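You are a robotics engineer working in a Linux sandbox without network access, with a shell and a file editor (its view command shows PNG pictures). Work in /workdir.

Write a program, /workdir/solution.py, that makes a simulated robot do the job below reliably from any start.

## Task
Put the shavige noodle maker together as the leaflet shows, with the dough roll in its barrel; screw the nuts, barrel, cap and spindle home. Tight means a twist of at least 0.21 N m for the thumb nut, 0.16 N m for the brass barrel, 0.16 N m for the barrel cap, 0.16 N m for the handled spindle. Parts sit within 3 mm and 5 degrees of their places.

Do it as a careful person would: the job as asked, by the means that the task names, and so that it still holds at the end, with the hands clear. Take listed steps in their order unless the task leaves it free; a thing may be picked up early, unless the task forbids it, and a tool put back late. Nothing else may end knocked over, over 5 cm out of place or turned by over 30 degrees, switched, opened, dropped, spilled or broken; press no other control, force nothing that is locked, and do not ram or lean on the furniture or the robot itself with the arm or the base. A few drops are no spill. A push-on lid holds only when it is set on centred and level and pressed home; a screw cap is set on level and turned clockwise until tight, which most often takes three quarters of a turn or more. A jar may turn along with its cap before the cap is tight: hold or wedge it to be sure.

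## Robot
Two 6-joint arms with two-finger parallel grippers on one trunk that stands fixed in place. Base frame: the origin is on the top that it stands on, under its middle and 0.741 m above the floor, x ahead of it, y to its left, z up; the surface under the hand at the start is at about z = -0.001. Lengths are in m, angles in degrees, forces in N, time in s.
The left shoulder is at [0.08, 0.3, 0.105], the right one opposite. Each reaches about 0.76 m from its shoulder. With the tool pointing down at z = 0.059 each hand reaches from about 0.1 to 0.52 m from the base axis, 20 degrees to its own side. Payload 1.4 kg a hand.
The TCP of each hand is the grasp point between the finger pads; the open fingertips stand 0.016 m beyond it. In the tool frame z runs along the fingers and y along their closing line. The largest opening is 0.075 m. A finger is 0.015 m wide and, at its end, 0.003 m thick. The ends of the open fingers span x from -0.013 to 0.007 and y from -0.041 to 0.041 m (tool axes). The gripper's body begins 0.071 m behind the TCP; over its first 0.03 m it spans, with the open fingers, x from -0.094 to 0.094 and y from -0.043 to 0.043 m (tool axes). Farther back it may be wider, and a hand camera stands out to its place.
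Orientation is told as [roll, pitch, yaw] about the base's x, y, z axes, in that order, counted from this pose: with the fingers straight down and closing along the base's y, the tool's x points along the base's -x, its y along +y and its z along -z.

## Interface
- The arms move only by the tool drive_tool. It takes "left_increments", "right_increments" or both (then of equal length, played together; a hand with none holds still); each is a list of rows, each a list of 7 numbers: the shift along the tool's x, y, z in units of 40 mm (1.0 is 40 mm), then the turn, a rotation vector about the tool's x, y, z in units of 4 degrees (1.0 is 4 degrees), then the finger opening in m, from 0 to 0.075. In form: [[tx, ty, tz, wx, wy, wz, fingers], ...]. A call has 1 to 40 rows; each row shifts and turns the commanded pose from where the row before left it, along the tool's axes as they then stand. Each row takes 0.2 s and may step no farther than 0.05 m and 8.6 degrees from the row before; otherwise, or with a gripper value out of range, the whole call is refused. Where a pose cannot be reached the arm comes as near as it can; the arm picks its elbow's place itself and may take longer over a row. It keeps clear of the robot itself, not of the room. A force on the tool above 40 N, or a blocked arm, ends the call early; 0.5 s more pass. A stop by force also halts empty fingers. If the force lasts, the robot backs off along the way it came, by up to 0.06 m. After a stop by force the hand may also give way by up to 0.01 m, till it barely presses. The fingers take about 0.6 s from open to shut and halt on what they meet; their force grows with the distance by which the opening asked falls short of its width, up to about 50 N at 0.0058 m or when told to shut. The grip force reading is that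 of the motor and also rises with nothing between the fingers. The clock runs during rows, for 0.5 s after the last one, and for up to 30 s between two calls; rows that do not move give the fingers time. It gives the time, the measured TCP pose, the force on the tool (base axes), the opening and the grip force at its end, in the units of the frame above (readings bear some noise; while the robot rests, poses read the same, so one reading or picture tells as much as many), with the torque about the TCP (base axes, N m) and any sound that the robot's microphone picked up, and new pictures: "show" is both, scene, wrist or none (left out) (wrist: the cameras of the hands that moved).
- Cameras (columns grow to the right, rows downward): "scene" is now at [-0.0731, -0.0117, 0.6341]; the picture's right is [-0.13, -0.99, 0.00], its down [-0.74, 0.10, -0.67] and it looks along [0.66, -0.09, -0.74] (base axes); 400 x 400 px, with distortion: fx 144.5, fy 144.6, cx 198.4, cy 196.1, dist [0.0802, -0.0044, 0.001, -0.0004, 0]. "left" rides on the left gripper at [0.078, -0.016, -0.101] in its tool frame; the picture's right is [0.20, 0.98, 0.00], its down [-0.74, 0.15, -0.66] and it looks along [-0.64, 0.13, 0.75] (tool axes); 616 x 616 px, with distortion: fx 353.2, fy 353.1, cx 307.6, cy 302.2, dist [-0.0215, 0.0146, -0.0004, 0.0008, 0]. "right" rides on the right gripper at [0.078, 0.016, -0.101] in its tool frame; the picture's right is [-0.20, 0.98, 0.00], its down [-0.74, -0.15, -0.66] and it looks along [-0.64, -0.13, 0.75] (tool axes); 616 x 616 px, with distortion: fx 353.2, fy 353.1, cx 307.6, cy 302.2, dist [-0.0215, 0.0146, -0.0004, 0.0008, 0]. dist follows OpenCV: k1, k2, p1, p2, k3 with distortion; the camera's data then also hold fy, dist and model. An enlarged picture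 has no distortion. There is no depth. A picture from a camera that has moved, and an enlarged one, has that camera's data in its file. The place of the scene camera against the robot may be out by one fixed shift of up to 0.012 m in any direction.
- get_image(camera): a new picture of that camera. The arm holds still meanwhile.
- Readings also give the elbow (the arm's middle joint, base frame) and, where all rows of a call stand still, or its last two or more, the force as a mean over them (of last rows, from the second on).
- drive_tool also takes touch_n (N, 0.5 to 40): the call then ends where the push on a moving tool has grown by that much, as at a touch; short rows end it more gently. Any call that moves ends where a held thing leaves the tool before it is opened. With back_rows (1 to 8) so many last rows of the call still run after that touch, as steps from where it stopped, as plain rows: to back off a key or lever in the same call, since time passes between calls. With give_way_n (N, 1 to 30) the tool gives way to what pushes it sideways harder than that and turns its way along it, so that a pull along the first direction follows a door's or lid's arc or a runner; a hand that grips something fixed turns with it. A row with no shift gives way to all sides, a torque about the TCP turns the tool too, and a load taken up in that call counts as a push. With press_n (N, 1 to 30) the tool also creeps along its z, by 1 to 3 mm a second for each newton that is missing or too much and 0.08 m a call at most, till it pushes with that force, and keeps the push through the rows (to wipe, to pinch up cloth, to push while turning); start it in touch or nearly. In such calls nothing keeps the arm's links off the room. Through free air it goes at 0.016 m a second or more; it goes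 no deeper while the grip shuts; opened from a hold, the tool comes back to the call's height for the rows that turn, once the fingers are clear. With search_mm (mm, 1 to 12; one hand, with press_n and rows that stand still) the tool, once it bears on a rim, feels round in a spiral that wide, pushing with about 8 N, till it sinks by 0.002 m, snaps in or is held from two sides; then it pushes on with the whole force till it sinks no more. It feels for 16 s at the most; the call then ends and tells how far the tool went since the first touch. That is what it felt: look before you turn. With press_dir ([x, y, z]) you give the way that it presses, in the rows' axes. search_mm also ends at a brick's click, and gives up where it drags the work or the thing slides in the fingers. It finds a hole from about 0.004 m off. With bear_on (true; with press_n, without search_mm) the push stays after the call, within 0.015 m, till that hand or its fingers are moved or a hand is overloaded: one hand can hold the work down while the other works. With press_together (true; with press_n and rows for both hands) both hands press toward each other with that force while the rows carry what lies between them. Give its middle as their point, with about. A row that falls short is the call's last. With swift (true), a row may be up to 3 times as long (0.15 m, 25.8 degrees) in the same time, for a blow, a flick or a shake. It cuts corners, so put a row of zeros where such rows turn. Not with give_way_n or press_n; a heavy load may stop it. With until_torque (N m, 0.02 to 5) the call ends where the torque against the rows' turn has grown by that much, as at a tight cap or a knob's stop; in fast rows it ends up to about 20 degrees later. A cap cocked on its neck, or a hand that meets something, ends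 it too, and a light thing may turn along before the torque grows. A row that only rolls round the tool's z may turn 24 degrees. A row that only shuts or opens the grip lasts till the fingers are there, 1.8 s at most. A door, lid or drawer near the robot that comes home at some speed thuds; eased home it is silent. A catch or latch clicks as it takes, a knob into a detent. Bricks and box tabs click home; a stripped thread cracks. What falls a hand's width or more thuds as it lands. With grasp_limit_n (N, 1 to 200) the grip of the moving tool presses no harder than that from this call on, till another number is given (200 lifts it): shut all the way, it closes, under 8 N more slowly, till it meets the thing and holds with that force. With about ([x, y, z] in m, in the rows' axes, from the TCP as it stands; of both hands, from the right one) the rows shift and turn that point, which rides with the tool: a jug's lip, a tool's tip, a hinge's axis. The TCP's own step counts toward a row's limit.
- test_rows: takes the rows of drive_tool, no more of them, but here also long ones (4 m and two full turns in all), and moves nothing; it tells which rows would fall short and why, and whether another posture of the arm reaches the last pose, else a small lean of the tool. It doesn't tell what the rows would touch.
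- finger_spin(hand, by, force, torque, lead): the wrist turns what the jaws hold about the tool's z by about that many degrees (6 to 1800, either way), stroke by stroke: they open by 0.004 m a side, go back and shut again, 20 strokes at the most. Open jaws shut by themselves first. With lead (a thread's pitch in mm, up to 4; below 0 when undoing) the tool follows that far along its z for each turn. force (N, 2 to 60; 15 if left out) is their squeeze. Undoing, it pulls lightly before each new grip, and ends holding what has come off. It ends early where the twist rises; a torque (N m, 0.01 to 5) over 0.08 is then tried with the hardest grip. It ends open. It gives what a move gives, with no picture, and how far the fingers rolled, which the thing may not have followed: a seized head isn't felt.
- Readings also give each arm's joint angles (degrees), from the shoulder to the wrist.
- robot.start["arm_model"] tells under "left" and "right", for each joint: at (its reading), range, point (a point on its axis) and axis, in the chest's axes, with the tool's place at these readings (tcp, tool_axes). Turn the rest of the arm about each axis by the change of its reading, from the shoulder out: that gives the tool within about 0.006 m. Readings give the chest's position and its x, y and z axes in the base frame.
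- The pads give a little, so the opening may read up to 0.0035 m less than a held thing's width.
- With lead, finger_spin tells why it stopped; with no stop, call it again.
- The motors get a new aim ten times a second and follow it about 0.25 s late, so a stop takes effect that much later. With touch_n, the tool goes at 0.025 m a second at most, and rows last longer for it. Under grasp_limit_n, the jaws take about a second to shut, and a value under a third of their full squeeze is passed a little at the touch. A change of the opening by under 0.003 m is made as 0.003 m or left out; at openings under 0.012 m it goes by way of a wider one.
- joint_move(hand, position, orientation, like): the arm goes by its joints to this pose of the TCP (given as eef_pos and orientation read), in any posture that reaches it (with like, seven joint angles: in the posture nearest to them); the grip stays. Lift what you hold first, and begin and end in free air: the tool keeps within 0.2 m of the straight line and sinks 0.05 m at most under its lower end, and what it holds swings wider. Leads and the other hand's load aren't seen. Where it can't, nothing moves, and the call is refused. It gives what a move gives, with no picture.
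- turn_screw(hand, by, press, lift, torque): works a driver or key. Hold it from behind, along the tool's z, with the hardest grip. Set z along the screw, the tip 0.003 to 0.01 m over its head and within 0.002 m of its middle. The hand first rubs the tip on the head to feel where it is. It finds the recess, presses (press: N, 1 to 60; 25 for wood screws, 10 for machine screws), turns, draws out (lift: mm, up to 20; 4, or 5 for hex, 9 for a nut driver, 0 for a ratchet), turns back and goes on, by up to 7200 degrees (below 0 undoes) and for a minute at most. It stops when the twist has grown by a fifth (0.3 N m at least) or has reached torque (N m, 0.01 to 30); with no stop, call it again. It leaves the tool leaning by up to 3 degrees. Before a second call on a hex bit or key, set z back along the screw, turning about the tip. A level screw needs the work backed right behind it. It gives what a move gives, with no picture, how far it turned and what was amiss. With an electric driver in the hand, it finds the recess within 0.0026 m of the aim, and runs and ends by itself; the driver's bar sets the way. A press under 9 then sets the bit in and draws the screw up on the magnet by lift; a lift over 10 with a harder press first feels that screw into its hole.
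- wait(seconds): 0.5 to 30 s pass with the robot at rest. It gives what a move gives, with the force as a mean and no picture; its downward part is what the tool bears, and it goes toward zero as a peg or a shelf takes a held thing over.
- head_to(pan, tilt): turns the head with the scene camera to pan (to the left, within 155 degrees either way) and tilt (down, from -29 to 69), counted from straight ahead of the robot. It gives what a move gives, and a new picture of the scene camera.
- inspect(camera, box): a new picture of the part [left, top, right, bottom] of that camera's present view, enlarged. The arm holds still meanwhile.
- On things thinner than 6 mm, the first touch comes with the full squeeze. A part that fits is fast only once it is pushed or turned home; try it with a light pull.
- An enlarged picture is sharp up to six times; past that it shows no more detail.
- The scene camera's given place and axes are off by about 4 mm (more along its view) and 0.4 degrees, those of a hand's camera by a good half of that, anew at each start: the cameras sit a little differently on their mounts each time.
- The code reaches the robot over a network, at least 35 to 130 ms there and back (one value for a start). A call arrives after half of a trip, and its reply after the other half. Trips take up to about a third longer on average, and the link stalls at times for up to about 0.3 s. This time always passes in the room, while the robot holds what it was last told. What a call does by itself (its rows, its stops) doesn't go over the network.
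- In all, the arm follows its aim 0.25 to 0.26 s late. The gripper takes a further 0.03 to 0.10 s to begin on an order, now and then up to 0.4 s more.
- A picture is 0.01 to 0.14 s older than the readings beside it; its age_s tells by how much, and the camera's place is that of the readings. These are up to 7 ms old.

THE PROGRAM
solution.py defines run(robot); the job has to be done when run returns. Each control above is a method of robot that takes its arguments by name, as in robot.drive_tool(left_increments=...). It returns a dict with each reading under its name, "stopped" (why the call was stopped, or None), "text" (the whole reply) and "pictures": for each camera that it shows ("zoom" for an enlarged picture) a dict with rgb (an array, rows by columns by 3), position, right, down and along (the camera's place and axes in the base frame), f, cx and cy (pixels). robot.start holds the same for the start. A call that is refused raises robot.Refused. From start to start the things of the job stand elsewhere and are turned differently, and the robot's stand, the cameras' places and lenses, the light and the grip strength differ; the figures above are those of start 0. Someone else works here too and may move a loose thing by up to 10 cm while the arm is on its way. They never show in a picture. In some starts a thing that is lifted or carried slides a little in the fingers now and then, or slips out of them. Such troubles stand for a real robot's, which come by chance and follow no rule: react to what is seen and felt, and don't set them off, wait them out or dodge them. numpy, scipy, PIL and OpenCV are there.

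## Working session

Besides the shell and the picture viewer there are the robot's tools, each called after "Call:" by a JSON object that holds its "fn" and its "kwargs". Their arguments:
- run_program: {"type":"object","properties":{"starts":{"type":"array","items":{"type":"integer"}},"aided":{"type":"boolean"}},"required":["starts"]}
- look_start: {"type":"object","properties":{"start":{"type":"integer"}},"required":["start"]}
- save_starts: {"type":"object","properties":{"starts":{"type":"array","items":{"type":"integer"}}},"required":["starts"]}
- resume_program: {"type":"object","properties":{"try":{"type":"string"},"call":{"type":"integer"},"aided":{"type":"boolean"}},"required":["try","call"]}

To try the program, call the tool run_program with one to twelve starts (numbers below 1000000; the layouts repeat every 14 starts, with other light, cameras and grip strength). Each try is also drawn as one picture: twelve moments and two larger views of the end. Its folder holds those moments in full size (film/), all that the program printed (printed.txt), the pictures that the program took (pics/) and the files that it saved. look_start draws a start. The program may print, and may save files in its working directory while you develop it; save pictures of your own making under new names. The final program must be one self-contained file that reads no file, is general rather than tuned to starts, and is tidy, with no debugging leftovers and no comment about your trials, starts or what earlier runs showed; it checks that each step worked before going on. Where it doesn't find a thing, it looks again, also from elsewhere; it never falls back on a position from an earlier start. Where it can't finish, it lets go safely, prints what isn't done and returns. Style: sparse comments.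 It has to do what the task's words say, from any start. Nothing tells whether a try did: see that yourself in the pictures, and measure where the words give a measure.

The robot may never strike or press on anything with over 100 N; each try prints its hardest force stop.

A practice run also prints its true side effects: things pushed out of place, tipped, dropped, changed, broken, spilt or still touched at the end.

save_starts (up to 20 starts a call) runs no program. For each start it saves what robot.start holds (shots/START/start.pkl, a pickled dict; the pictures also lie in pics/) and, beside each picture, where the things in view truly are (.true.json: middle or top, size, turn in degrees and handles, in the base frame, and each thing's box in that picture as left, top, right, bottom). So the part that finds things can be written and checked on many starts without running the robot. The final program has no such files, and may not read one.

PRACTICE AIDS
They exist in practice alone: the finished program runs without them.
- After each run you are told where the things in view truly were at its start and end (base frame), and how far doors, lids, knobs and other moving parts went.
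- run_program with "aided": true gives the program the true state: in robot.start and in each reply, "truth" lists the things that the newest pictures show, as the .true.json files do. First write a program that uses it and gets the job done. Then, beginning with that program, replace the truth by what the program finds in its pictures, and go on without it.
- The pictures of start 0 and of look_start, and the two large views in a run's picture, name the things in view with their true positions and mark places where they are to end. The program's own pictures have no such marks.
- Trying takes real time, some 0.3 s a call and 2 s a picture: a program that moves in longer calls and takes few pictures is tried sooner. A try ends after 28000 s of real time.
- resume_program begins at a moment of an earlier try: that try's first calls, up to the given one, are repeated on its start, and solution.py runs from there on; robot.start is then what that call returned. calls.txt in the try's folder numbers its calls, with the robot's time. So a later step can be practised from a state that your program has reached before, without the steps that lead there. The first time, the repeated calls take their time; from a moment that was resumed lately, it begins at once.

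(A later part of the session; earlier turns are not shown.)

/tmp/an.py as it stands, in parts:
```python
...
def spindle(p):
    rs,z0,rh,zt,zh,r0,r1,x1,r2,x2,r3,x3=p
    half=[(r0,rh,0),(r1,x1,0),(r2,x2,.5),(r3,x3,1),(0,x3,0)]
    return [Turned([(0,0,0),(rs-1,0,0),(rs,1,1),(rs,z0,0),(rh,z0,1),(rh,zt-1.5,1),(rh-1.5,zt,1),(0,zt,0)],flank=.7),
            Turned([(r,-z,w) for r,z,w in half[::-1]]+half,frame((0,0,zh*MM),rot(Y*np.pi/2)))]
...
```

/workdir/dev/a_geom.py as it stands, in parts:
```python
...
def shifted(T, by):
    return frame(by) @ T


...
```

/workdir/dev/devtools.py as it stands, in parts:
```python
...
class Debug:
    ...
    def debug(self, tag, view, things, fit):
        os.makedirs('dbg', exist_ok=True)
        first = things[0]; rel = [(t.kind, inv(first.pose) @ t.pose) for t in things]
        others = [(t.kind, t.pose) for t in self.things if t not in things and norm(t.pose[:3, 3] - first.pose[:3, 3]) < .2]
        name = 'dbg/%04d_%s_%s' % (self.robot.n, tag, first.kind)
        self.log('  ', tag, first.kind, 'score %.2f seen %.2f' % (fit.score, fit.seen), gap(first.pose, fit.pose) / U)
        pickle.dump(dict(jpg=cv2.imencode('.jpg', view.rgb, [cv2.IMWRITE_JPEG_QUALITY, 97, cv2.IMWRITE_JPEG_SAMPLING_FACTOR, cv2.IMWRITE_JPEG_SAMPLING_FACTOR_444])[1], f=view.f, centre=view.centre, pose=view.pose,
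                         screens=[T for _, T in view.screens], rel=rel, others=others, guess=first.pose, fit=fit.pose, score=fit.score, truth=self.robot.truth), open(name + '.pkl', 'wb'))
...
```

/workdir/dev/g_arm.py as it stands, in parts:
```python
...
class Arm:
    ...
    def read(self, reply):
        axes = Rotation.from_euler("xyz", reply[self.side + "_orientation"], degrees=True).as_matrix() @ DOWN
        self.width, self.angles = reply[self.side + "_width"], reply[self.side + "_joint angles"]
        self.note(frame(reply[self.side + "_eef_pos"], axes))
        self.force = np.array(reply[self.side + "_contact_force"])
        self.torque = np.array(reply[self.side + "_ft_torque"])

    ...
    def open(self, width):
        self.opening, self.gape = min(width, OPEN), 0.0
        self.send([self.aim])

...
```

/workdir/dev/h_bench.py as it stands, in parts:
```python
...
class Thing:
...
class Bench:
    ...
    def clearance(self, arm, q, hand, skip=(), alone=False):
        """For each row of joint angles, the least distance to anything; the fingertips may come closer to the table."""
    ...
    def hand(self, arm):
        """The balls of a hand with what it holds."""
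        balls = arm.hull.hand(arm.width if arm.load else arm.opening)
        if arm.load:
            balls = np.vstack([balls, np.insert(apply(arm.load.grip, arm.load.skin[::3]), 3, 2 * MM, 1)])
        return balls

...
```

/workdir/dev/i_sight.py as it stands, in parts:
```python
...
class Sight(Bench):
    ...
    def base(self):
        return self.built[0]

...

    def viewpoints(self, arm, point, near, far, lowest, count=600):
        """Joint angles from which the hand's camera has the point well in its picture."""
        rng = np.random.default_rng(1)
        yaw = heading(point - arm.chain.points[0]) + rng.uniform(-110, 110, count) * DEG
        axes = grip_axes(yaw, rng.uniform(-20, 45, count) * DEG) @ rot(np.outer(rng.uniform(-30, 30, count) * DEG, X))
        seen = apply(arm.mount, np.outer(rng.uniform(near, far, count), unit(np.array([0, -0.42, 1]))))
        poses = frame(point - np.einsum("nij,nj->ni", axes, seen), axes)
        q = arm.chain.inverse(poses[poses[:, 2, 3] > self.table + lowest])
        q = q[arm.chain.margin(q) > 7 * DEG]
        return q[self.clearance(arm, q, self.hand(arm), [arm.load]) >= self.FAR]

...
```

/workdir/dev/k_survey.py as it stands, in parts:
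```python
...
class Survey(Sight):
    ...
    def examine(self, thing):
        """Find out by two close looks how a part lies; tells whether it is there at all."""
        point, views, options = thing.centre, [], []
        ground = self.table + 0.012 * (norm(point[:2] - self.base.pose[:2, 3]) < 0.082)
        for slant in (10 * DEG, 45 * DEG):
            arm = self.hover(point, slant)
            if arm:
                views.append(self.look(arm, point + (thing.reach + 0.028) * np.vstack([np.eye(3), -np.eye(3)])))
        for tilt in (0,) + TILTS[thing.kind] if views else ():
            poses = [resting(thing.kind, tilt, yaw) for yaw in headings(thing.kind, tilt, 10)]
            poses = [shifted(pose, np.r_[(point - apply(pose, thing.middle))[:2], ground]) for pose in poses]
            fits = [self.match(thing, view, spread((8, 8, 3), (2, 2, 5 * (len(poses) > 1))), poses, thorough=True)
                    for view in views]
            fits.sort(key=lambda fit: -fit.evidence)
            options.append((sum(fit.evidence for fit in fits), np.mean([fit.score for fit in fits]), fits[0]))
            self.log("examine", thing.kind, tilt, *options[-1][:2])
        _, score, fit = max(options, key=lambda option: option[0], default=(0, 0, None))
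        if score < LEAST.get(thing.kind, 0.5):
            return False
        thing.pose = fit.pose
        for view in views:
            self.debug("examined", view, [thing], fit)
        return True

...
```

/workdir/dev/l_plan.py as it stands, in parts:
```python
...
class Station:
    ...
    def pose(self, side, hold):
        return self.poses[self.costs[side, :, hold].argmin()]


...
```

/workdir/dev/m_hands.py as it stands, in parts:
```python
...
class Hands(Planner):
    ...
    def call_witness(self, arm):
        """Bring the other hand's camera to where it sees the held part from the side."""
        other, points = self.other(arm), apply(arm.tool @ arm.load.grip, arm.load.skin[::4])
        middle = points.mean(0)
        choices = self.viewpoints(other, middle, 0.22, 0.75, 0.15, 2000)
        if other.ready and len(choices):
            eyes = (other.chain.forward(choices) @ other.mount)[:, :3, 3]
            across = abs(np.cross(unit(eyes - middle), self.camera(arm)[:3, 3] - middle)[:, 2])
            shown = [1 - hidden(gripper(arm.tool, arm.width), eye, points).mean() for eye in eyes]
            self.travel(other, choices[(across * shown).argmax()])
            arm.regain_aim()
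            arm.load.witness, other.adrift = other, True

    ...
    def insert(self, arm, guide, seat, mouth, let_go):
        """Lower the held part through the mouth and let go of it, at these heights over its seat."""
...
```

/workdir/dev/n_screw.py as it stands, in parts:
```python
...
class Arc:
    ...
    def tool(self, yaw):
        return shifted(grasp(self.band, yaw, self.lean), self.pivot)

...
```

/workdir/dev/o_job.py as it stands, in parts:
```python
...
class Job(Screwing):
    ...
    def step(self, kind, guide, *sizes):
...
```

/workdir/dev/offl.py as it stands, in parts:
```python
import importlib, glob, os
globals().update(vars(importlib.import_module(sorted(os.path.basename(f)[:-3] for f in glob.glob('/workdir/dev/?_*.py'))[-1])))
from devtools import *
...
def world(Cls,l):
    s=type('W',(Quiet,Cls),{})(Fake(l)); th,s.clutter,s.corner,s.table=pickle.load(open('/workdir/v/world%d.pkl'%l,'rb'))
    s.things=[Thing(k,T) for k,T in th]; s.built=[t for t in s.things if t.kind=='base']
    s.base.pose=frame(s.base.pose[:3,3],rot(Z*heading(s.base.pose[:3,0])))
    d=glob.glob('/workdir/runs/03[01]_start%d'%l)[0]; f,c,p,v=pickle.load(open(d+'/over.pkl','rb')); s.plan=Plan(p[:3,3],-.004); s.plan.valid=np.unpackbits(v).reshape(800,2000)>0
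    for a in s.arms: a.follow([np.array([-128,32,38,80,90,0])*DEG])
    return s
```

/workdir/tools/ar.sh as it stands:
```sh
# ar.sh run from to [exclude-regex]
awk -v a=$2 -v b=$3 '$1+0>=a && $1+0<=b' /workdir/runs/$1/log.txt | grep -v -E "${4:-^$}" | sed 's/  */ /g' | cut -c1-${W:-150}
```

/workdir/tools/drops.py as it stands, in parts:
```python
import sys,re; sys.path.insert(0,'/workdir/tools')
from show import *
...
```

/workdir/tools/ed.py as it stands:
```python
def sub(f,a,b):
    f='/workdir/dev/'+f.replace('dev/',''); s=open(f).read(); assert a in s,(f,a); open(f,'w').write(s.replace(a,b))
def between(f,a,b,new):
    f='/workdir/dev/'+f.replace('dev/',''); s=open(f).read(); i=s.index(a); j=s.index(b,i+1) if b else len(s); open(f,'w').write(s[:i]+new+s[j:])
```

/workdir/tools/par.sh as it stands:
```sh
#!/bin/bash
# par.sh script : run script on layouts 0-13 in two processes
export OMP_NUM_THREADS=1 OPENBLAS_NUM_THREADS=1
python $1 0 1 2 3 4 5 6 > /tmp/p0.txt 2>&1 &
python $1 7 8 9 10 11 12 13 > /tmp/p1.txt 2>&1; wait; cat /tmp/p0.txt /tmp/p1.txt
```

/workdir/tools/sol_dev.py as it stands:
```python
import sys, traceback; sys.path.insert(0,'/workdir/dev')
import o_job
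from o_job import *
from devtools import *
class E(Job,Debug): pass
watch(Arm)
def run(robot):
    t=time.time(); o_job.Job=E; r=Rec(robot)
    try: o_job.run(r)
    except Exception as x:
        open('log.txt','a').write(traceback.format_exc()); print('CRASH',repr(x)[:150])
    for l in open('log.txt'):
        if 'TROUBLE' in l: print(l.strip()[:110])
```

```bash
cd /workdir && (timeout 900 tools/par.sh tools/dry.py > /tmp/dry.txt 2>&1 &) ; cat > tools/build.py <<'EOF'
# concatenate dev/?_*.py into one file without the logging
import glob,re,ast,sys
out=[]
for f in sorted(glob.glob('/workdir/dev/?_*.py')):
    s=open(f).read()
    s=re.sub(r'^from \w_\w+ import \*\n+','',s)
    out.append(s.strip('\n'))
s='\n\n\n'.join(out)+'\n'
s=re.sub(r'^ *self\.(log|debug|debug_plan|save)\(.*\n','',s,flags=re.M)
s=re.sub(r'^.*# DEV\n','',s,flags=re.M)
ast.parse(s)
dest=sys.argv[1] if len(sys.argv)>1 else '/workdir/built.py'
open(dest,'w').write(s)
print(len(s.split('\n')),'lines')
for k,l in enumerate(s.split('\n'),1):
    if len(l)>120: print(k,len(l),l.strip()[:60])
EOF
python - <<'EOF'
import sys; sys.path.insert(0,'/workdir/tools')
from ed import *
sub('k_survey.py','''        for view in views:
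            self.debug("examined"''','''        for view in views:  # DEV
            self.debug("examined"''')
EOF
python tools/build.py; python -m pyflakes built.py 2>&1 | head
```

```text
2061 lines
262 121 "spindle": [Turned([(0, -52, 0), (5, -52, 1), (7.5, -48.75, 
1010 121 errors = [weight @ gap(self.base.pose, next(cameras[arm]) @ 
1033 123 good += self.sight_base(arm, self.look(arm, around([self.bas
1127 122 cv2.polylines(cv2.fillConvexPoly(mask, rim, 1), [rim], True,
1138 134 where = np.int32((np.float32(line.flow[pick, :, :2]) @ steps
1139 126 hits = maps.take((line.bins[pick, None] * maps.shape[1] + wh
1147 125 free = self.valid & ~self.large & ~self.silhouette([t for t 
1179 124 fit = Fit(solids, start, spread(9 if kind == "base" else (4,
1332 121 plan = self.overview(copy.copy(self.plan).wipe()) if place i
1829 121 if arm.chain.margin(arm.chain.inverse(tools(marks, lean)) - 
1848 123 arc = min(self.arcs(part, seat), key=lambda a: a.lean + max(
1936 122 seats = [s for s in seats if all(norm(t.pose[:3, 3] - s[:3, 
python3.13: No module named pyflakes
```

```bash
cd /workdir && cat > /tmp/e6.py <<'EOF'
import sys; sys.path.insert(0,'/workdir/tools')
from ed import *
sub('i_sight.py','lowest, count=600):','lowest, count=600, leans=(-20, 45)):')
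sub('i_sight.py','rng.uniform(-20, 45, count)','rng.uniform(*leans, count)')
sub('m_hands.py','middle, 0.22, 0.75, 0.15, 2000)','middle, 0.3, 0.55, 0.15, 1000, (30, 110))')
EOF
cat > /tmp/t.py <<'EOF'
import sys,traceback; sys.argv=sys.argv[:1]+[]; sys.path.insert(0,'/workdir/tools')
from dry import *
def upto(l,n):
    s=world(Dry,l)
    for st in STEPS[:n]:
        kind,guide,*sz=st; part=next((t for t in s.things if t.kind==kind and t not in s.built),None)
        if part is None: part=Thing(kind,np.eye(4)); s.things.append(part)
        k=sum(t.kind==kind for t in s.built); part.pose=s.base.pose@shifted(STUDS[k] if LOOKS[kind][0]>1 else np.eye(4),Z*sz[0]*MM); s.built.append(part); s.done+=1
    return s
if __name__=='__main__':
  for l in eval(os.environ['L']):
    s=upto(l,13)
    try: s.step(*STEPS[13])
    except Trouble as t: print(t,[a.q/DEG for a in s.arms],[s.clearance(a,a.q[None],s.hand(a)) for a in s.arms],[a.tool[:3,3] for a in s.arms])
    print(l,s.wit)
EOF
L="[3]" python /tmp/t.py; python /tmp/e6.py;  L="[3,1,2,5,10,13]" python /tmp/t.py
```

```text
no clear way for the left arm [array([ 69.81,   1.89,  56.69,  75.81, 109.16,  40.38]), array([ 46.89,  -5.97,  70.71,  79.24, 101.18,  14.94])] [array([0.02]), array([0.02])] [array([ 0.21, -0.02,  0.36]), array([ 0.28, -0.1 ,  0.31])]
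3 wit az84 el34 d0.27
3 wit az98 el-5 d0.33
1 wit az71 el-0 d0.31
2 wit az102 el15 d0.31
5 wit az86 el-0 d0.31
10 wit az99 el4 d0.30
13 wit az82 el13 d0.32
```

Call:
{"fn": "run_program", "kwargs": {"starts": [25,26,27,20,22,23]}}

```text
start 25: the program ran to its end; ended at 1256 s after 464 calls; force stops 0; side effects: none; picture: runs/042_start25/film.png
truly, at the start (base frame, m): steel catch cup middle [0.176, -0.49, 0.01], turned 120.0 degrees; teak leg middle [0.286, 0.098, 0.025], turned -2.0 degrees; teak leg middle [0.134, -0.023, 0.025], turned -104.0 degrees; teak leg middle [0.449, -0.311, 0.025], turned -131.0 degrees; three-armed collar middle [0.361, -0.027, 0.005], turned 173.0 degrees; noodle sieve middle [0.232, -0.577, 0.001], turned 56.0 degrees; steamed dough roll middle [0.461, -0.172, 0.013], turned 125.0 degrees; thumb nut middle [0.155, -0.153, 0.003], turned 40.0 degrees; thumb nut middle [0.177, 0.073, 0.003], turned 39.0 degrees; thumb nut middle [0.215, -0.091, 0.003], turned -159.0 degrees; brass barrel middle [0.367, -0.407, 0.023], turned -36.0 degrees; barrel cap middle [0.38, -0.526, 0.016], turned 56.0 degrees; handled spindle middle [0.589, -0.537, 0.005], turned 148.0 degrees; chilli powder cup middle [0.411, 0.313, 0.015], turned 89.0 degrees; cardamom cup middle [0.331, 0.314, 0.015], turned 89.0 degrees; window cup lid middle [0.41, 0.233, 0.005], turned 89.0 degrees
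truly, at the end (base frame, m): steel catch cup middle [0.33, -0.241, 0.022], turned 179.0 degrees; teak leg middle [0.295, -0.297, 0.037], turned -64.0 degrees; teak leg middle [0.297, -0.183, 0.037], turned -43.0 degrees; three-armed collar middle [0.321, -0.255, 0.077], turned 149.0 degrees; noodle sieve middle [0.232, -0.577, 0.001], turned 56.0 degrees; steamed dough roll middle [0.461, -0.172, 0.013], turned 125.0 degrees; teak piston middle [0.138, -0.402, 0.008], turned -107.0 degrees; thumb nut middle [0.287, -0.12, 0.008], turned -174.0 degrees; thumb nut middle [0.297, -0.183, 0.083], turned -17.0 degrees; thumb nut middle [0.296, -0.298, 0.083], turned 158.0 degrees; brass barrel middle [0.367, -0.407, 0.023], turned -36.0 degrees; barrel cap middle [0.38, -0.526, 0.016], turned 56.0 degrees; handled spindle middle [0.589, -0.537, 0.005], turned 148.0 degrees; tiffin tin middle [0.044, -0.726, 0.019], turned 89.0 degrees; tiffin tin middle [0.042, -0.876, 0.019], turned 89.0 degrees
Stopped: no hand can bring the nut to its place.
Not done: nut, sieve, barrel, dough, piston, cap, spindle.
real 1429 cpu 342 443380
111 242s TROUBLE injected drop
231 454s TROUBLE injected drop
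375 773s TROUBLE no hand can bring the nut to its place
382 811s TROUBLE no hand can bring the nut to its place
398 894s TROUBLE the nut is not where it was
404 910s TROUBLE no hand can bring the nut to its place
425 1017s TROUBLE no hand can bring the nut to its place
448 1137s TROUBLE no hand can bring the nut to its place
462 1218s TROUBLE no hand can bring the nut to its place

start 26: the program ran to its end; ended at 1467 s after 887 calls; force stops 0; side effects: none; picture: runs/042_start26/film.png
truly, at the start (base frame, m): teak leg middle [0.293, 0.092, 0.029], turned 102.0 degrees; teak leg middle [0.233, 0.174, 0.029], turned -154.0 degrees; teak leg middle [0.16, -0.133, 0.029], turned -124.0 degrees; three-armed collar middle [0.411, 0.053, 0.009], turned 98.0 degrees; noodle sieve middle [0.234, -0.276, 0.005], turned -176.0 degrees; steamed dough roll middle [0.23, -0.42, 0.017], turned -89.0 degrees; teak piston middle [0.465, -0.215, 0.012], turned -122.0 degrees; thumb nut middle [0.082, -0.032, 0.007], turned 31.0 degrees; thumb nut middle [0.215, 0.035, 0.007], turned -28.0 degrees; thumb nut middle [0.162, 0.047, 0.007], turned -157.0 degrees; brass barrel middle [0.45, -0.53, 0.026], turned 147.0 degrees; barrel cap middle [0.376, -0.414, 0.02], turned -17.0 degrees; handled spindle middle [0.568, -0.415, 0.038], turned -150.0 degrees; tiffin tin middle [0.18, -0.627, 0.023], turned 90.0 degrees; window cup lid middle [0.383, 0.256, 0.009], turned 90.0 degrees; window cup lid middle [0.383, 0.336, 0.009], turned 90.0 degrees
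truly, at the end (base frame, m): steel catch cup middle [0.307, -0.139, 0.026], turned -31.0 degrees; teak leg middle [0.275, -0.195, 0.041], turned 60.0 degrees; teak leg middle [0.275, -0.081, 0.041], turned 164.0 degrees; three-armed collar middle [0.3, -0.124, 0.081], turned 30.0 degrees; thumb nut middle [0.275, -0.196, 0.087], turned -85.0 degrees; thumb nut middle [0.275, -0.081, 0.087], turned 164.0 degrees; brass barrel middle [0.308, -0.138, 0.117], turned 148.0 degrees; barrel cap middle [0.308, -0.138, 0.163], turned 32.0 degrees; handled spindle middle [0.308, -0.138, 0.201], turned -131.0 degrees; tiffin tin middle [0.028, -0.627, 0.023], turned 90.0 degrees
The noodle maker is put together.
real 2217 cpu 143 402244

start 27: the program ran to its end; ended at 1693 s after 1000 calls; force stops 0; side effects: none; picture: runs/042_start27/film.png
truly, at the start (base frame, m): steel catch cup middle [0.302, -0.189, 0.007], turned -46.0 degrees; teak leg middle [0.33, 0.176, 0.022], turned 22.0 degrees; teak leg middle [0.391, -0.21, 0.022], turned 65.0 degrees; three-armed collar middle [0.434, 0.181, 0.002], turned -77.0 degrees; noodle sieve middle [0.196, -0.256, -0.002], turned -53.0 degrees; steamed dough roll middle [0.494, -0.188, 0.014], turned 97.0 degrees; teak piston middle [0.285, -0.28, 0.005], turned 88.0 degrees; thumb nut middle [0.376, 0.302, 0.0], turned -164.0 degrees; thumb nut middle [0.185, 0.092, 0.0], turned 114.0 degrees; thumb nut middle [0.167, 0.218, 0.0], turned -8.0 degrees; brass barrel middle [0.153, -0.1, 0.019], turned -21.0 degrees; barrel cap middle [0.467, -0.39, 0.012], turned -142.0 degrees; handled spindle middle [0.617, -0.304, 0.002], turned 84.0 degrees; window cup lid middle [0.394, 0.375, 0.002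], turned 93.0 degrees; masoor dal cup middle [0.314, 0.371, 0.012], turned 93.0 degrees; spindle holder middle [0.51, -0.29, 0.01], turned 93.0 degrees
truly, at the end (base frame, m): steel catch cup middle [0.341, -0.021, 0.019], turned -65.0 degrees; teak leg middle [0.305, 0.034, 0.034], turned -58.0 degrees; teak leg middle [0.407, -0.02, 0.034], turned -8.0 degrees; teak leg middle [0.31, -0.08, 0.034], turned 97.0 degrees; three-armed collar middle [0.356, -0.021, 0.074], turned -88.0 degrees; thumb nut middle [0.406, -0.02, 0.08], turned 55.0 degrees; thumb nut middle [0.309, -0.08, 0.08], turned 64.0 degrees; thumb nut middle [0.305, 0.034, 0.08], turned 177.0 degrees; brass barrel middle [0.34, -0.022, 0.109], turned -137.0 degrees; barrel cap middle [0.34, -0.022, 0.155], turned -26.0 degrees; handled spindle middle [0.34, -0.022, 0.194], turned 106.0 degrees; tiffin tin middle [0.095, -0.676, 0.015], turned 93.0 degrees; tiffin tin middle [0.087, -0.526, 0.015], turned 93.0 degrees
The noodle maker is put together.
real 2632 cpu 184 424036
307 537s TROUBLE injected drop
665 1150s TROUBLE injected drop
700 1196s TROUBLE the piston does not sit right
734 1264s TROUBLE injected drop

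start 20: the program ran to its end; ended at 1557 s after 931 calls; force stops 0; side effects: none; picture: runs/042_start20/film.png
truly, at the start (base frame, m): steel catch cup middle [0.195, -0.223, 0.013], turned -37.0 degrees; teak leg middle [0.253, 0.198, 0.028], turned 39.0 degrees; teak leg middle [0.207, 0.166, 0.028], turned -175.0 degrees; teak leg middle [0.149, 0.069, 0.028], turned -129.0 degrees; three-armed collar middle [0.373, 0.209, 0.008], turned -74.0 degrees; noodle sieve middle [0.134, -0.064, 0.004], turned 77.0 degrees; steamed dough roll middle [0.376, -0.408, 0.016], turned 177.0 degrees; teak piston middle [0.198, -0.319, 0.011], turned -166.0 degrees; thumb nut middle [0.092, 0.182, 0.006], turned 137.0 degrees; thumb nut middle [0.451, 0.062, 0.006], turned -53.0 degrees; thumb nut middle [0.141, 0.12, 0.006], turned 67.0 degrees; brass barrel middle [0.309, -0.208, 0.026], turned 12.0 degrees; barrel cap middle [0.369, -0.335, 0.019], turned 101.0 degrees; handled spindle middle [0.458, -0.271, 0.007], turned -93.0 degrees; window cup lid middle [0.377, 0.356, 0.008], turned 91.0 degrees; spindle holder middle [0.471, -0.312, 0.016], turned 91.0 degrees
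truly, at the end (base frame, m): steel catch cup middle [0.311, -0.04, 0.025], turned -36.0 degrees; teak leg middle [0.277, 0.016, 0.04], turned 11.0 degrees; teak leg middle [0.278, -0.097, 0.04], turned -158.0 degrees; three-armed collar middle [0.326, -0.04, 0.08], turned -89.0 degrees; thumb nut middle [0.276, 0.016, 0.086], turned -88.0 degrees; thumb nut middle [0.278, -0.098, 0.086], turned 13.0 degrees; brass barrel middle [0.31, -0.04, 0.116], turned -137.0 degrees; barrel cap middle [0.31, -0.04, 0.162], turned 152.0 degrees; handled spindle middle [0.31, -0.04, 0.201], turned 109.0 degrees; tiffin tin middle [0.043, -0.684, 0.022], turned 91.0 degrees; tiffin tin middle [0.04, -0.534, 0.022], turned 91.0 degrees
The noodle maker is put together.
real 2404 cpu 238 401980
363 691s TROUBLE the right arm comes too near the robot
368 698s TROUBLE the right arm comes too near the robot
372 713s TROUBLE the right arm comes too near the robot
381 750s TROUBLE the left arm comes too near the robot
389 789s TROUBLE the right arm comes too near the robot
749 1330s TROUBLE the spindle will not line up

start 22: the program ran to its end; ended at 1390 s after 805 calls; force stops 0; side effects: none; picture: runs/042_start22/film.png
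truly, at the start (base frame, m): steel catch cup middle [0.238, -0.215, 0.015], turned 20.0 degrees; teak leg middle [0.138, 0.27, 0.03], turned 59.0 degrees; teak leg middle [0.423, 0.058, 0.03], turned -80.0 degrees; teak leg middle [0.16, -0.034, 0.03], turned -54.0 degrees; three-armed collar middle [0.445, 0.186, 0.01], turned -95.0 degrees; steamed dough roll middle [0.457, -0.419, 0.018], turned -31.0 degrees; teak piston middle [0.294, -0.328, 0.013], turned 130.0 degrees; thumb nut middle [0.267, 0.072, 0.008], turned 172.0 degrees; thumb nut middle [0.169, 0.087, 0.008], turned -132.0 degrees; thumb nut middle [0.15, -0.133, 0.008], turned -47.0 degrees; brass barrel middle [0.37, -0.205, 0.027], turned -2.0 degrees; barrel cap middle [0.059, -0.164, 0.02], turned -30.0 degrees; handled spindle middle [0.488, -0.266, 0.01], turned 104.0 degrees; window cup lid middle [0.402, 0.326, 0.01], turned 91.0 degrees; masoor dal cup middle [0.322, 0.324, 0.02], turned 91.0 degrees; black cover knob middle [0.482, 0.327, 0.013], turned 91.0 degrees
truly, at the end (base frame, m): steel catch cup middle [0.335, -0.071, 0.027], turned -21.0 degrees; teak leg middle [0.302, -0.014, 0.042], turned -98.0 degrees; teak leg middle [0.303, -0.128, 0.042], turned -94.0 degrees; three-armed collar middle [0.352, -0.071, 0.082], turned -89.0 degrees; thumb nut middle [0.302, -0.014, 0.088], turned 158.0 degrees; thumb nut middle [0.401, -0.07, 0.088], turned 172.0 degrees; thumb nut middle [0.303, -0.128, 0.088], turned -69.0 degrees; brass barrel middle [0.335, -0.071, 0.117], turned -151.0 degrees; barrel cap middle [0.335, -0.071, 0.163], turned 29.0 degrees; handled spindle middle [0.335, -0.071, 0.202], turned 101.0 degrees; tiffin tin middle [0.068, -0.714, 0.023], turned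 91.0 degrees; tiffin tin middle [0.065, -0.564, 0.023], turned 91.0 degrees
The noodle maker is put together.
real 2268 cpu 145 402024

start 23: the program ran to its end; ended at 1499 s after 836 calls; force stops 0; side effects: none; picture: runs/042_start23/film.png
truly, at the start (base frame, m): steel catch cup middle [0.15, -0.195, 0.015], turned 139.0 degrees; teak leg middle [0.323, 0.143, 0.03], turned 153.0 degrees; teak leg middle [0.215, 0.178, 0.03], turned 146.0 degrees; teak leg middle [0.151, 0.056, 0.03], turned -142.0 degrees; three-armed collar middle [0.428, 0.133, 0.01], turned 77.0 degrees; steamed dough roll middle [0.241, -0.259, 0.018], turned -88.0 degrees; teak piston middle [0.555, -0.387, 0.012], turned -92.0 degrees; thumb nut middle [0.158, -0.025, 0.008], turned 171.0 degrees; thumb nut middle [0.266, 0.054, 0.008], turned -164.0 degrees; thumb nut middle [0.148, 0.105, 0.008], turned 12.0 degrees; brass barrel middle [0.205, -0.437, 0.027], turned -102.0 degrees; barrel cap middle [0.329, -0.452, 0.02], turned 24.0 degrees; handled spindle middle [0.429, -0.425, 0.01], turned -78.0 degrees; masoor dal cup middle [0.355, 0.295, 0.02], turned 84.0 degrees; window cup lid middle [0.435, 0.286, 0.01], turned 84.0 degrees; blue saucer middle [0.422, -0.271, 0.002], turned 84.0 degrees
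truly, at the end (base frame, m): steel catch cup middle [0.315, -0.094, 0.027], turned 118.0 degrees; teak leg middle [0.294, -0.032, 0.042], turned 120.0 degrees; teak leg middle [0.271, -0.143, 0.042], turned 175.0 degrees; three-armed collar middle [0.31, -0.077, 0.082], turned 18.0 degrees; thumb nut middle [0.271, -0.143, 0.088], turned 114.0 degrees; thumb nut middle [0.294, -0.031, 0.088], turned -10.0 degrees; brass barrel middle [0.315, -0.093, 0.117], turned -148.0 degrees; barrel cap middle [0.315, -0.093, 0.163], turned 97.0 degrees; handled spindle middle [0.315, -0.093, 0.202], turned 3.0 degrees; tiffin tin middle [-0.035, -0.7, 0.023], turned 84.0 degrees; tiffin tin middle [-0.018, -0.551, 0.023], turned 84.0 degrees; shallow tiffin lid middle [0.116, -0.718, 0.008], turned 84.0 degrees; tiffin tin middle [0.133, -0.568, 0.023], turned 84.0 degrees
The noodle maker is put together.
real 2321 cpu 153 402164
467 929s TROUBLE no room to take the barrel that way
804 1426s TROUBLE the left arm did not get where it was sent
```

```bash
cd /workdir
sh tools/ar.sh 042_start25 100 135 "arrived|held|target|miss|align"; echo; sh tools/ar.sh 042_start25 225 260 "arrived|held|target|miss|align"; echo; sh tools/ar.sh 042_start25 370 465 "arrived|held|target|miss|align"
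```

```text
102 223s gauge cup score 0.80 seen 1.00 [ 0.79 0.09 -0.17 -0.2 0.14 0. ]
102 223s off seat cup [ 0.78 0.11 -0.17] 0.24
102 223s SAVE 1
102 223s STEP 1 leg
102 223s move leg goal 1 lean 15.0 24.0 cost 0.32 0.05 0.41 0.0
104 229s check leg score 0.83 seen 1.00 [-2.15 -0.32 0.27 -0.47 0.07 -0. ]
106 231s check leg score 0.86 seen 1.00 [ 0.28 -0.03 0.42 0.02 -0.03 -0. ]
107 233s shut 22.6
111 242s TROUBLE injected drop
114 247s found leg 1.21 [142.48 30.52 5.38] [-0.11 -0.99 -0.02]
120 271s examine leg 0 -3.7 0.18
120 271s examine leg 90 18.52 0.92
120 271s examined leg score 0.93 seen 1.00 [0. 0. 0. 0. 0. 0.]
120 271s examined leg score 0.93 seen 1.00 [0. 0. 0. 0. 0. 0.]
120 271s move leg goal 1 lean 15.0 24.0 cost 0.59 0.05 0.58 0.0
125 292s check leg score 0.82 seen 1.00 [-0.82 0.83 -0.35 0.07 0.34 0. ]
127 294s check leg score 0.80 seen 1.00 [-0.13 0.26 0.67 0.03 -0.06 -0. ]
128 297s shut 23.2
135 302s enter [ 0.13 0.02 2.8 0.23 -0.81 -0. ] [-0.6 0.2 1.6]

225 442s check nut score 0.86 seen 1.00 [-0.92 0.23 0.6 0.01 0.28 0. ]
227 446s shut 26.9
231 454s TROUBLE injected drop
234 458s found nut 0.85 [ 296.12 -230.68 5.67] [ 0.72 -0.15 0.68]
238 472s examine nut 0 0.19 0.32
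238 472s examine nut 47 5.12 0.73
238 472s examine nut 90 3.13 0.41
238 472s examine nut 180 1.0 0.58
238 472s examined nut score 0.81 seen 0.19 [0. 0. 0. 0. 0. 0.]
238 472s examined nut score 0.81 seen 0.19 [0. 0. 0. 0. 0. 0.]
238 472s move nut goal 1 lean 7.5 27.0 cost 0.3 0.21 0.38 0.0
240 487s check nut score 0.82 seen 1.00 [ 1.65 6.03 -0.11 0.19 0.41 -0. ]
242 489s check nut score 0.85 seen 1.00 [ 0.21 -0.47 0.05 -0.02 0.14 -0. ]
245 492s shut 26.9
254 500s enter [-0.73 0.45 5.34 -0.09 -2.45 0.01] [-3.6 0.5 -2.2]
255 502s lowered [-1.32 -0.01 -0.48 -0.23 0.43 -0. ] [ 4.2 -0.9 1.7]
258 504s gauge nut score 0.79 seen 1.00 [-0.2 -0.22 0.47 -0.02 0.06 0. ]
258 504s off seat nut [-0.29 -0.1 7.97] 0.06
258 504s height 7.5
258 504s wind nut right 0.0 -119.82 120.18

372 770s strain nut 0.52 52.89
372 770s stroke -47.27 25.9 [ 1.74 2.18 12.25] [-7. -0.4 -1.9] [-0.01 -0.23 0.51]
375 773s gauge nut score 0.76 seen 0.99 [-0.84 -0.84 1.75 -0.59 1.01 -0. ]
375 773s height 1.67
375 773s SAVE 7
375 773s STEP 7 nut
375 773s TROUBLE no hand can bring the nut to its place
378 801s found nut 0.89 [ 524.61 -254.19 7.16] [0.72 0.01 0.7 ]
382 811s examine nut 0 -4.67 0.13
382 811s examine nut 47 3.31 0.41
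382 811s examine nut 90 10.29 0.65
382 811s examine nut 180 -4.77 0.14
382 811s examined nut score 0.67 seen 1.00 [0. 0. 0. 0. 0. 0.]
382 811s examined nut score 0.67 seen 1.00 [0. 0. 0. 0. 0. 0.]
382 811s TROUBLE no hand can bring the nut to its place
384 839s found nut 1.03 [ 400.24 -199.07 8.52] [ 0.8 0.6 -0.04]
388 847s examine nut 0 -4.18 0.15
388 847s examine nut 47 -1.27 0.26
388 847s examine nut 90 2.75 0.41
388 847s examine nut 180 -3.9 0.15
388 847s found nut 0.72 [ 368.52 -306.67 8.73] [ 0.41 -0.91 -0.01]
392 861s examine nut 0 -4.5 0.14
392 861s examine nut 47 -2.52 0.22
392 861s examine nut 90 -0.24 0.29
392 861s examine nut 180 -2.34 0.24
392 861s found nut 0.71 [ 363.53 -326.28 8.01] [-0.19 0.98 -0.01]
396 874s examine nut 0 -0.83 0.4
396 874s examine nut 47 3.96 0.56
396 874s examine nut 90 3.65 0.58
396 874s examine nut 180 1.32 0.48
396 874s examined nut score 0.97 seen 0.27 [0. 0. 0. 0. 0. 0.]
396 874s examined nut score 0.97 seen 0.27 [0. 0. 0. 0. 0. 0.]
396 874s move nut goal 1 lean 30.0 27.0 cost 27.57 0.21 1.72 0.0
398 894s check nut score 0.10 seen 0.80 [-7.03 -2.52 -1.91 0.06 0.87 1.5 ]
398 894s TROUBLE the nut is not where it was
400 898s found nut 1.03 [ 336.18 -406.46 9.83] [-0.97 0.25 -0.04]
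404 910s examine nut 0 -0.43 0.3
404 910s examine nut 47 2.29 0.45
404 910s examine nut 90 5.9 0.65
404 910s examine nut 180 -1.47 0.25
404 910s examined nut score 0.68 seen 0.46 [0. 0. 0. 0. 0. 0.]
404 910s examined nut score 0.68 seen 0.46 [0. 0. 0. 0. 0. 0.]
404 910s TROUBLE no hand can bring the nut to its place
406 940s found nut 1.01 [ 124.4 -347.58 6.45] [-0.74 0.01 0.67]
418 989s examine nut 0 -3.45 0.18
418 989s examine nut 47 5.14 0.47
418 989s examine nut 90 1.31 0.34
418 989s examine nut 180 -3.73 0.17
418 989s found nut 0.96 [ 345.1 -391.63 8.01] [-0.83 0.55 -0.06]
425 1017s examine nut 0 -0.15 0.29
425 1017s examine nut 47 1.26 0.36
425 1017s examine nut 90 6.13 0.62
425 1017s examine nut 180 0.15 0.32
425 1017s examined nut score 0.68 seen 0.41 [0. 0. 0. 0. 0. 0.]
425 1017s examined nut score 0.68 seen 0.41 [0. 0. 0. 0. 0. 0.]
425 1017s TROUBLE no hand can bring the nut to its place
427 1047s found nut 1.19 [ 156.29 -387.7 8.4 ] [-0.21 0.98 -0. ]
431 1061s examine nut 0 1.51 0.48
431 1061s examine nut 47 1.39 0.37
431 1061s examine nut 90 -0.07 0.3
431 1061s examine nut 180 1.07 0.5
431 1061s found nut 0.95 [ 128.64 -333.03 6.06] [-0.74 0.01 0.67]
441 1109s examine nut 0 -3.24 0.18
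441 1109s examine nut 47 -1.37 0.25
441 1109s examine nut 90 4.04 0.43
441 1109s examine nut 180 -3.73 0.16
441 1109s found nut 0.88 [ 345.26 -390.04 8.21] [-0.82 0.57 -0.06]
448 1137s examine nut 0 0.7 0.41
448 1137s examine nut 47 2.26 0.43
448 1137s examine nut 90 7.08 0.6
448 1137s examine nut 180 -2.6 0.18
448 1137s examined nut score 0.67 seen 0.38 [0. 0. 0. 0. 0. 0.]
448 1137s examined nut score 0.67 seen 0.38 [0. 0. 0. 0. 0. 0.]
448 1137s TROUBLE no hand can bring the nut to its place
450 1168s found nut 0.97 [ 118.9 -368.18 7.2 ] [-0.73 -0. 0.68]
462 1218s examine nut 0 -0.79 0.27
462 1218s examine nut 47 6.57 0.51
462 1218s examine nut 90 -1.17 0.26
462 1218s examine nut 180 -3.33 0.18
462 1218s examined nut score 0.70 seen 1.00 [0. 0. 0. 0. 0. 0.]
462 1218s examined nut score 0.70 seen 1.00 [0. 0. 0. 0. 0. 0.]
462 1218s TROUBLE no hand can bring the nut to its place
```

```bash
cd /workdir && sh tools/ar.sh 042_start27 300 1000 "arrived|held|target|miss|align|stroke|crank|check|enter|strain" | grep -A14 TROUBLE | cut -c1-110; python - <<'EOF'
import cv2,numpy as np
a=[cv2.imread('/workdir/runs/042_start25/dbg/%s_plan.jpg'%n) for n in ('0238','0382')]
a=[cv2.resize(x,None,fx=760/max(x.shape[:2]),fy=760/max(x.shape[:2])) for x in a]
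im=np.zeros((760,1520,3),np.uint8)
for k,x in enumerate(a): im[:x.shape[0],k*760:k*760+x.shape[1]]=x
cv2.imwrite('/workdir/v/a.png',im)
EOF
```

```text
307 537s TROUBLE injected drop
310 544s found nut 1.38 [547.75 356.92 -0.59] [-0.01 -0. 1. ]
316 558s examine nut 0 15.98 0.87
316 558s examine nut 47 5.13 0.5
316 558s examine nut 90 3.46 0.42
316 558s examine nut 180 6.34 0.51
316 558s examined nut score 0.88 seen 1.00 [0. 0. 0. 0. 0. 0.]
316 558s examined nut score 0.88 seen 1.00 [0. 0. 0. 0. 0. 0.]
316 558s move nut goal 0 lean -7.5 27.0 cost 0.32 0.21 1.38 0.0
323 576s shut 26.6
337 591s lowered [-0.09 0.28 -0.24 -0.13 0.31 0. ] [ 3.8 -4.5 1.8]
340 594s gauge nut score 0.74 seen 0.98 [-0.4 -0.12 1.05 -2.03 3.7 0. ]
340 594s off seat nut [ 0.42 -0.05 8.55] 4.22
342 596s gauge nut score 0.82 seen 0.99 [-0.31 0.46 1.23 -0.28 -0.23 -0. ]
342 596s off seat nut [ 0.1 -0.55 8.73] 0.36
--
665 1150s TROUBLE injected drop
668 1155s found piston 1.46 [ 332.62 -214.28 4.99] [-0.01 0.02 1. ]
672 1162s examine piston 0 21.82 0.89
672 1162s examine piston 90 2.97 0.39
672 1162s examine piston 142 7.12 0.57
672 1162s examine piston 180 14.42 0.79
672 1162s examined piston score 0.89 seen 1.00 [0. 0. 0. 0. 0. 0.]
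672 1162s examined piston score 0.89 seen 1.00 [0. 0. 0. 0. 0. 0.]
672 1162s move piston goal 1 lean 30.0 14.0 cost 0.91 0.31 2.77 0.0
681 1177s shut 13.0
695 1189s lowered [ 0.27 0.99 -0.25 -0.37 -0.1 0. ] [-4.2 -3.6 -2.1]
698 1191s gauge piston score 0.80 seen 0.55 [-0.37 -1.03 0.91 4.24 -1.55 0. ]
698 1191s off seat piston [-1.1 0.05 0.91] 4.52
700 1196s gauge piston score 0.78 seen 0.66 [-1.15 0.38 1.85 4.15 -0.99 0. ]
700 1196s off seat piston [0.03 1.21 1.85] 4.27
700 1196s TROUBLE the piston does not sit right
700 1196s move piston goal 0 lean 37.5 14.0 cost 6.08 0.28 3.13 0.0
709 1221s shut 12.7
717 1229s lowered [ 0.15 -1.3 0.08 0.25 0.33 0. ] [ 3.9 -4.6 4. ]
720 1232s gauge piston score 0.84 seen 0.47 [-0.99 0.57 0.88 1.92 -0.92 -0. ]
720 1232s off seat piston [-1.09 -0.33 0.88] 2.13
720 1232s SAVE 12
720 1232s STEP 12 cap
720 1232s move cap goal 1 lean 22.5 58.6 cost 1.03 0.09 1.14 0.0
730 1255s shut 58.3
734 1264s TROUBLE injected drop
738 1271s found cap 1.47 [ 444.89 -381.21 11.5 ] [0.01 0.03 1. ]
742 1278s examine cap 0 24.96 0.84
742 1278s examine cap 90 0.4 0.32
742 1278s examine cap 136 -0.56 0.28
742 1278s examine cap 180 9.66 0.58
742 1278s examined cap score 0.87 seen 1.00 [0. 0. 0. 0. 0. 0.]
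742 1278s examined cap score 0.87 seen 1.00 [0. 0. 0. 0. 0. 0.]
742 1278s move cap goal 1 lean 30.0 58.6 cost 1.36 0.08 1.47 0.0
748 1293s shut 57.6
775 1313s lowered [ 0.8 0.69 -0.51 0.36 0.14 -0. ] [-6.6 -4.6 -5.9]
778 1316s gauge cap score 0.73 seen 1.00 [-0.14 -0.43 0.78 0.01 -0.18 0. ]
778 1316s off seat cap [-0.45 0.01 9.78] 0.18
778 1316s height 9.0
778 1316s wind cap left 25.0 -113.52 16.48
```

View /workdir/v/a.png

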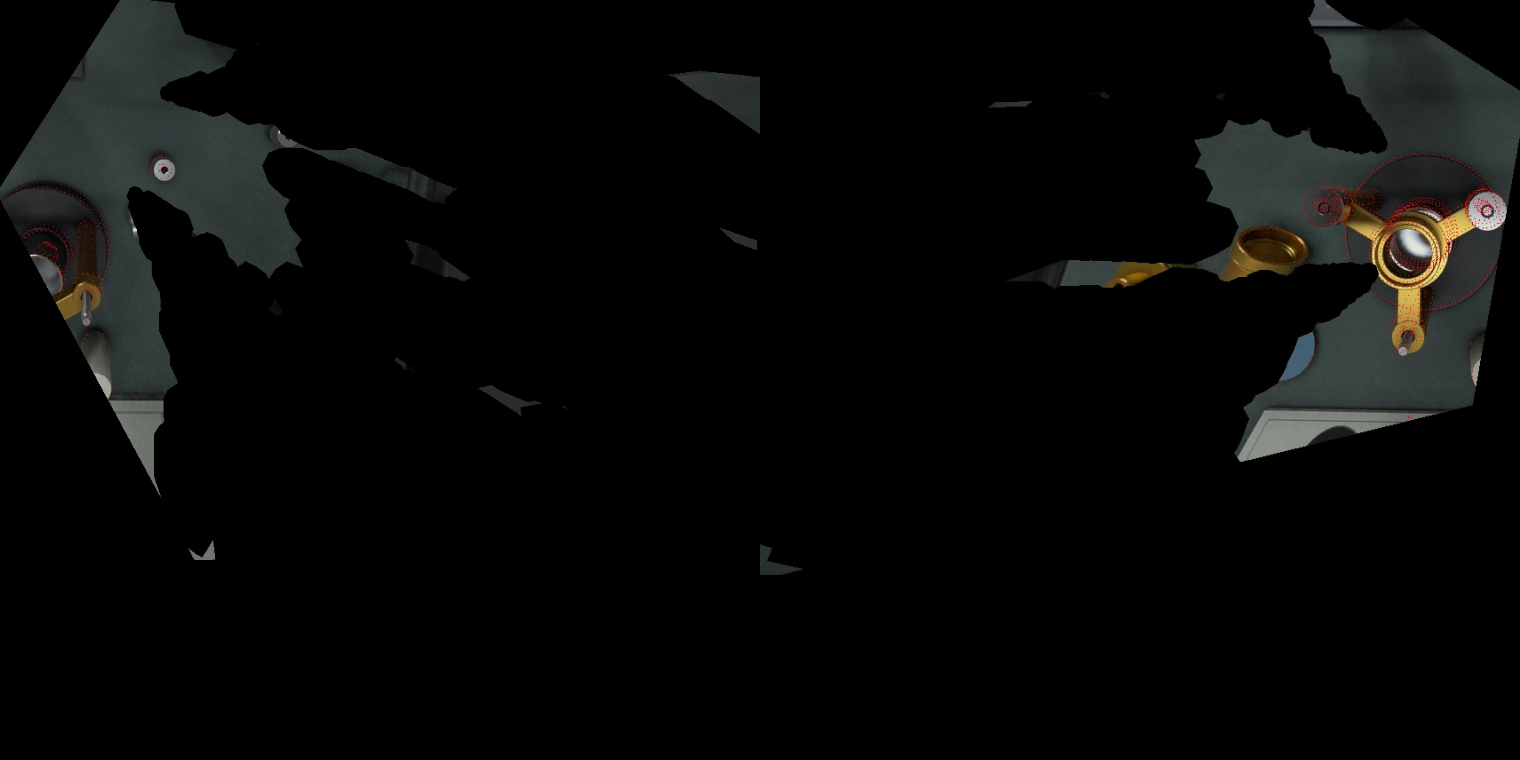

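```bash
cd /workdir && ls runs/042_start25/pics | head -4; ls runs/042_start25/pics | wc -l; awk '/^[0-9]/ && /inspect/{k++; if($1==234||$1==378||$1==384||$1==400) print k,$0}' runs/042_start25/calls.log | cut -c1-120
```

```text
000_left.json
000_left.png
000_right.json
000_right.png
290
94 234 457.9 inspect {'camera': 'right', 'box': [0, 0, 616, 616]} None 0.99 times; it has an f, cx and cy of its own
114 378 800.6 inspect {'camera': 'right', 'box': [0, 0, 616, 616]} None 0.99 times; it has an f, cx and cy of its own
117 384 838.7 inspect {'camera': 'right', 'box': [0, 0, 519, 519]} None 1.18 times; it has an f, cx and cy of its own
125 400 898.5 inspect {'camera': 'right', 'box': [0, 0, 616, 616]} None 0.99 times; it has an f, cx and cy of its own
```

```bash
cd /workdir && ls runs/042_start25/pics | sed -n 190,196p; python - <<'EOF'
import cv2,numpy as np,glob
fs=sorted(glob.glob('/workdir/runs/042_start25/pics/*zoom*.png'))
print(len(fs))
cv2.imwrite('/workdir/v/a.png',np.hstack([cv2.imread(fs[k-1]) for k in (94,114)]))
EOF
```

```text
257_zoom.png
259_zoom.json
259_zoom.png
269_zoom.json
269_zoom.png
271_zoom.json
271_zoom.png
142
```

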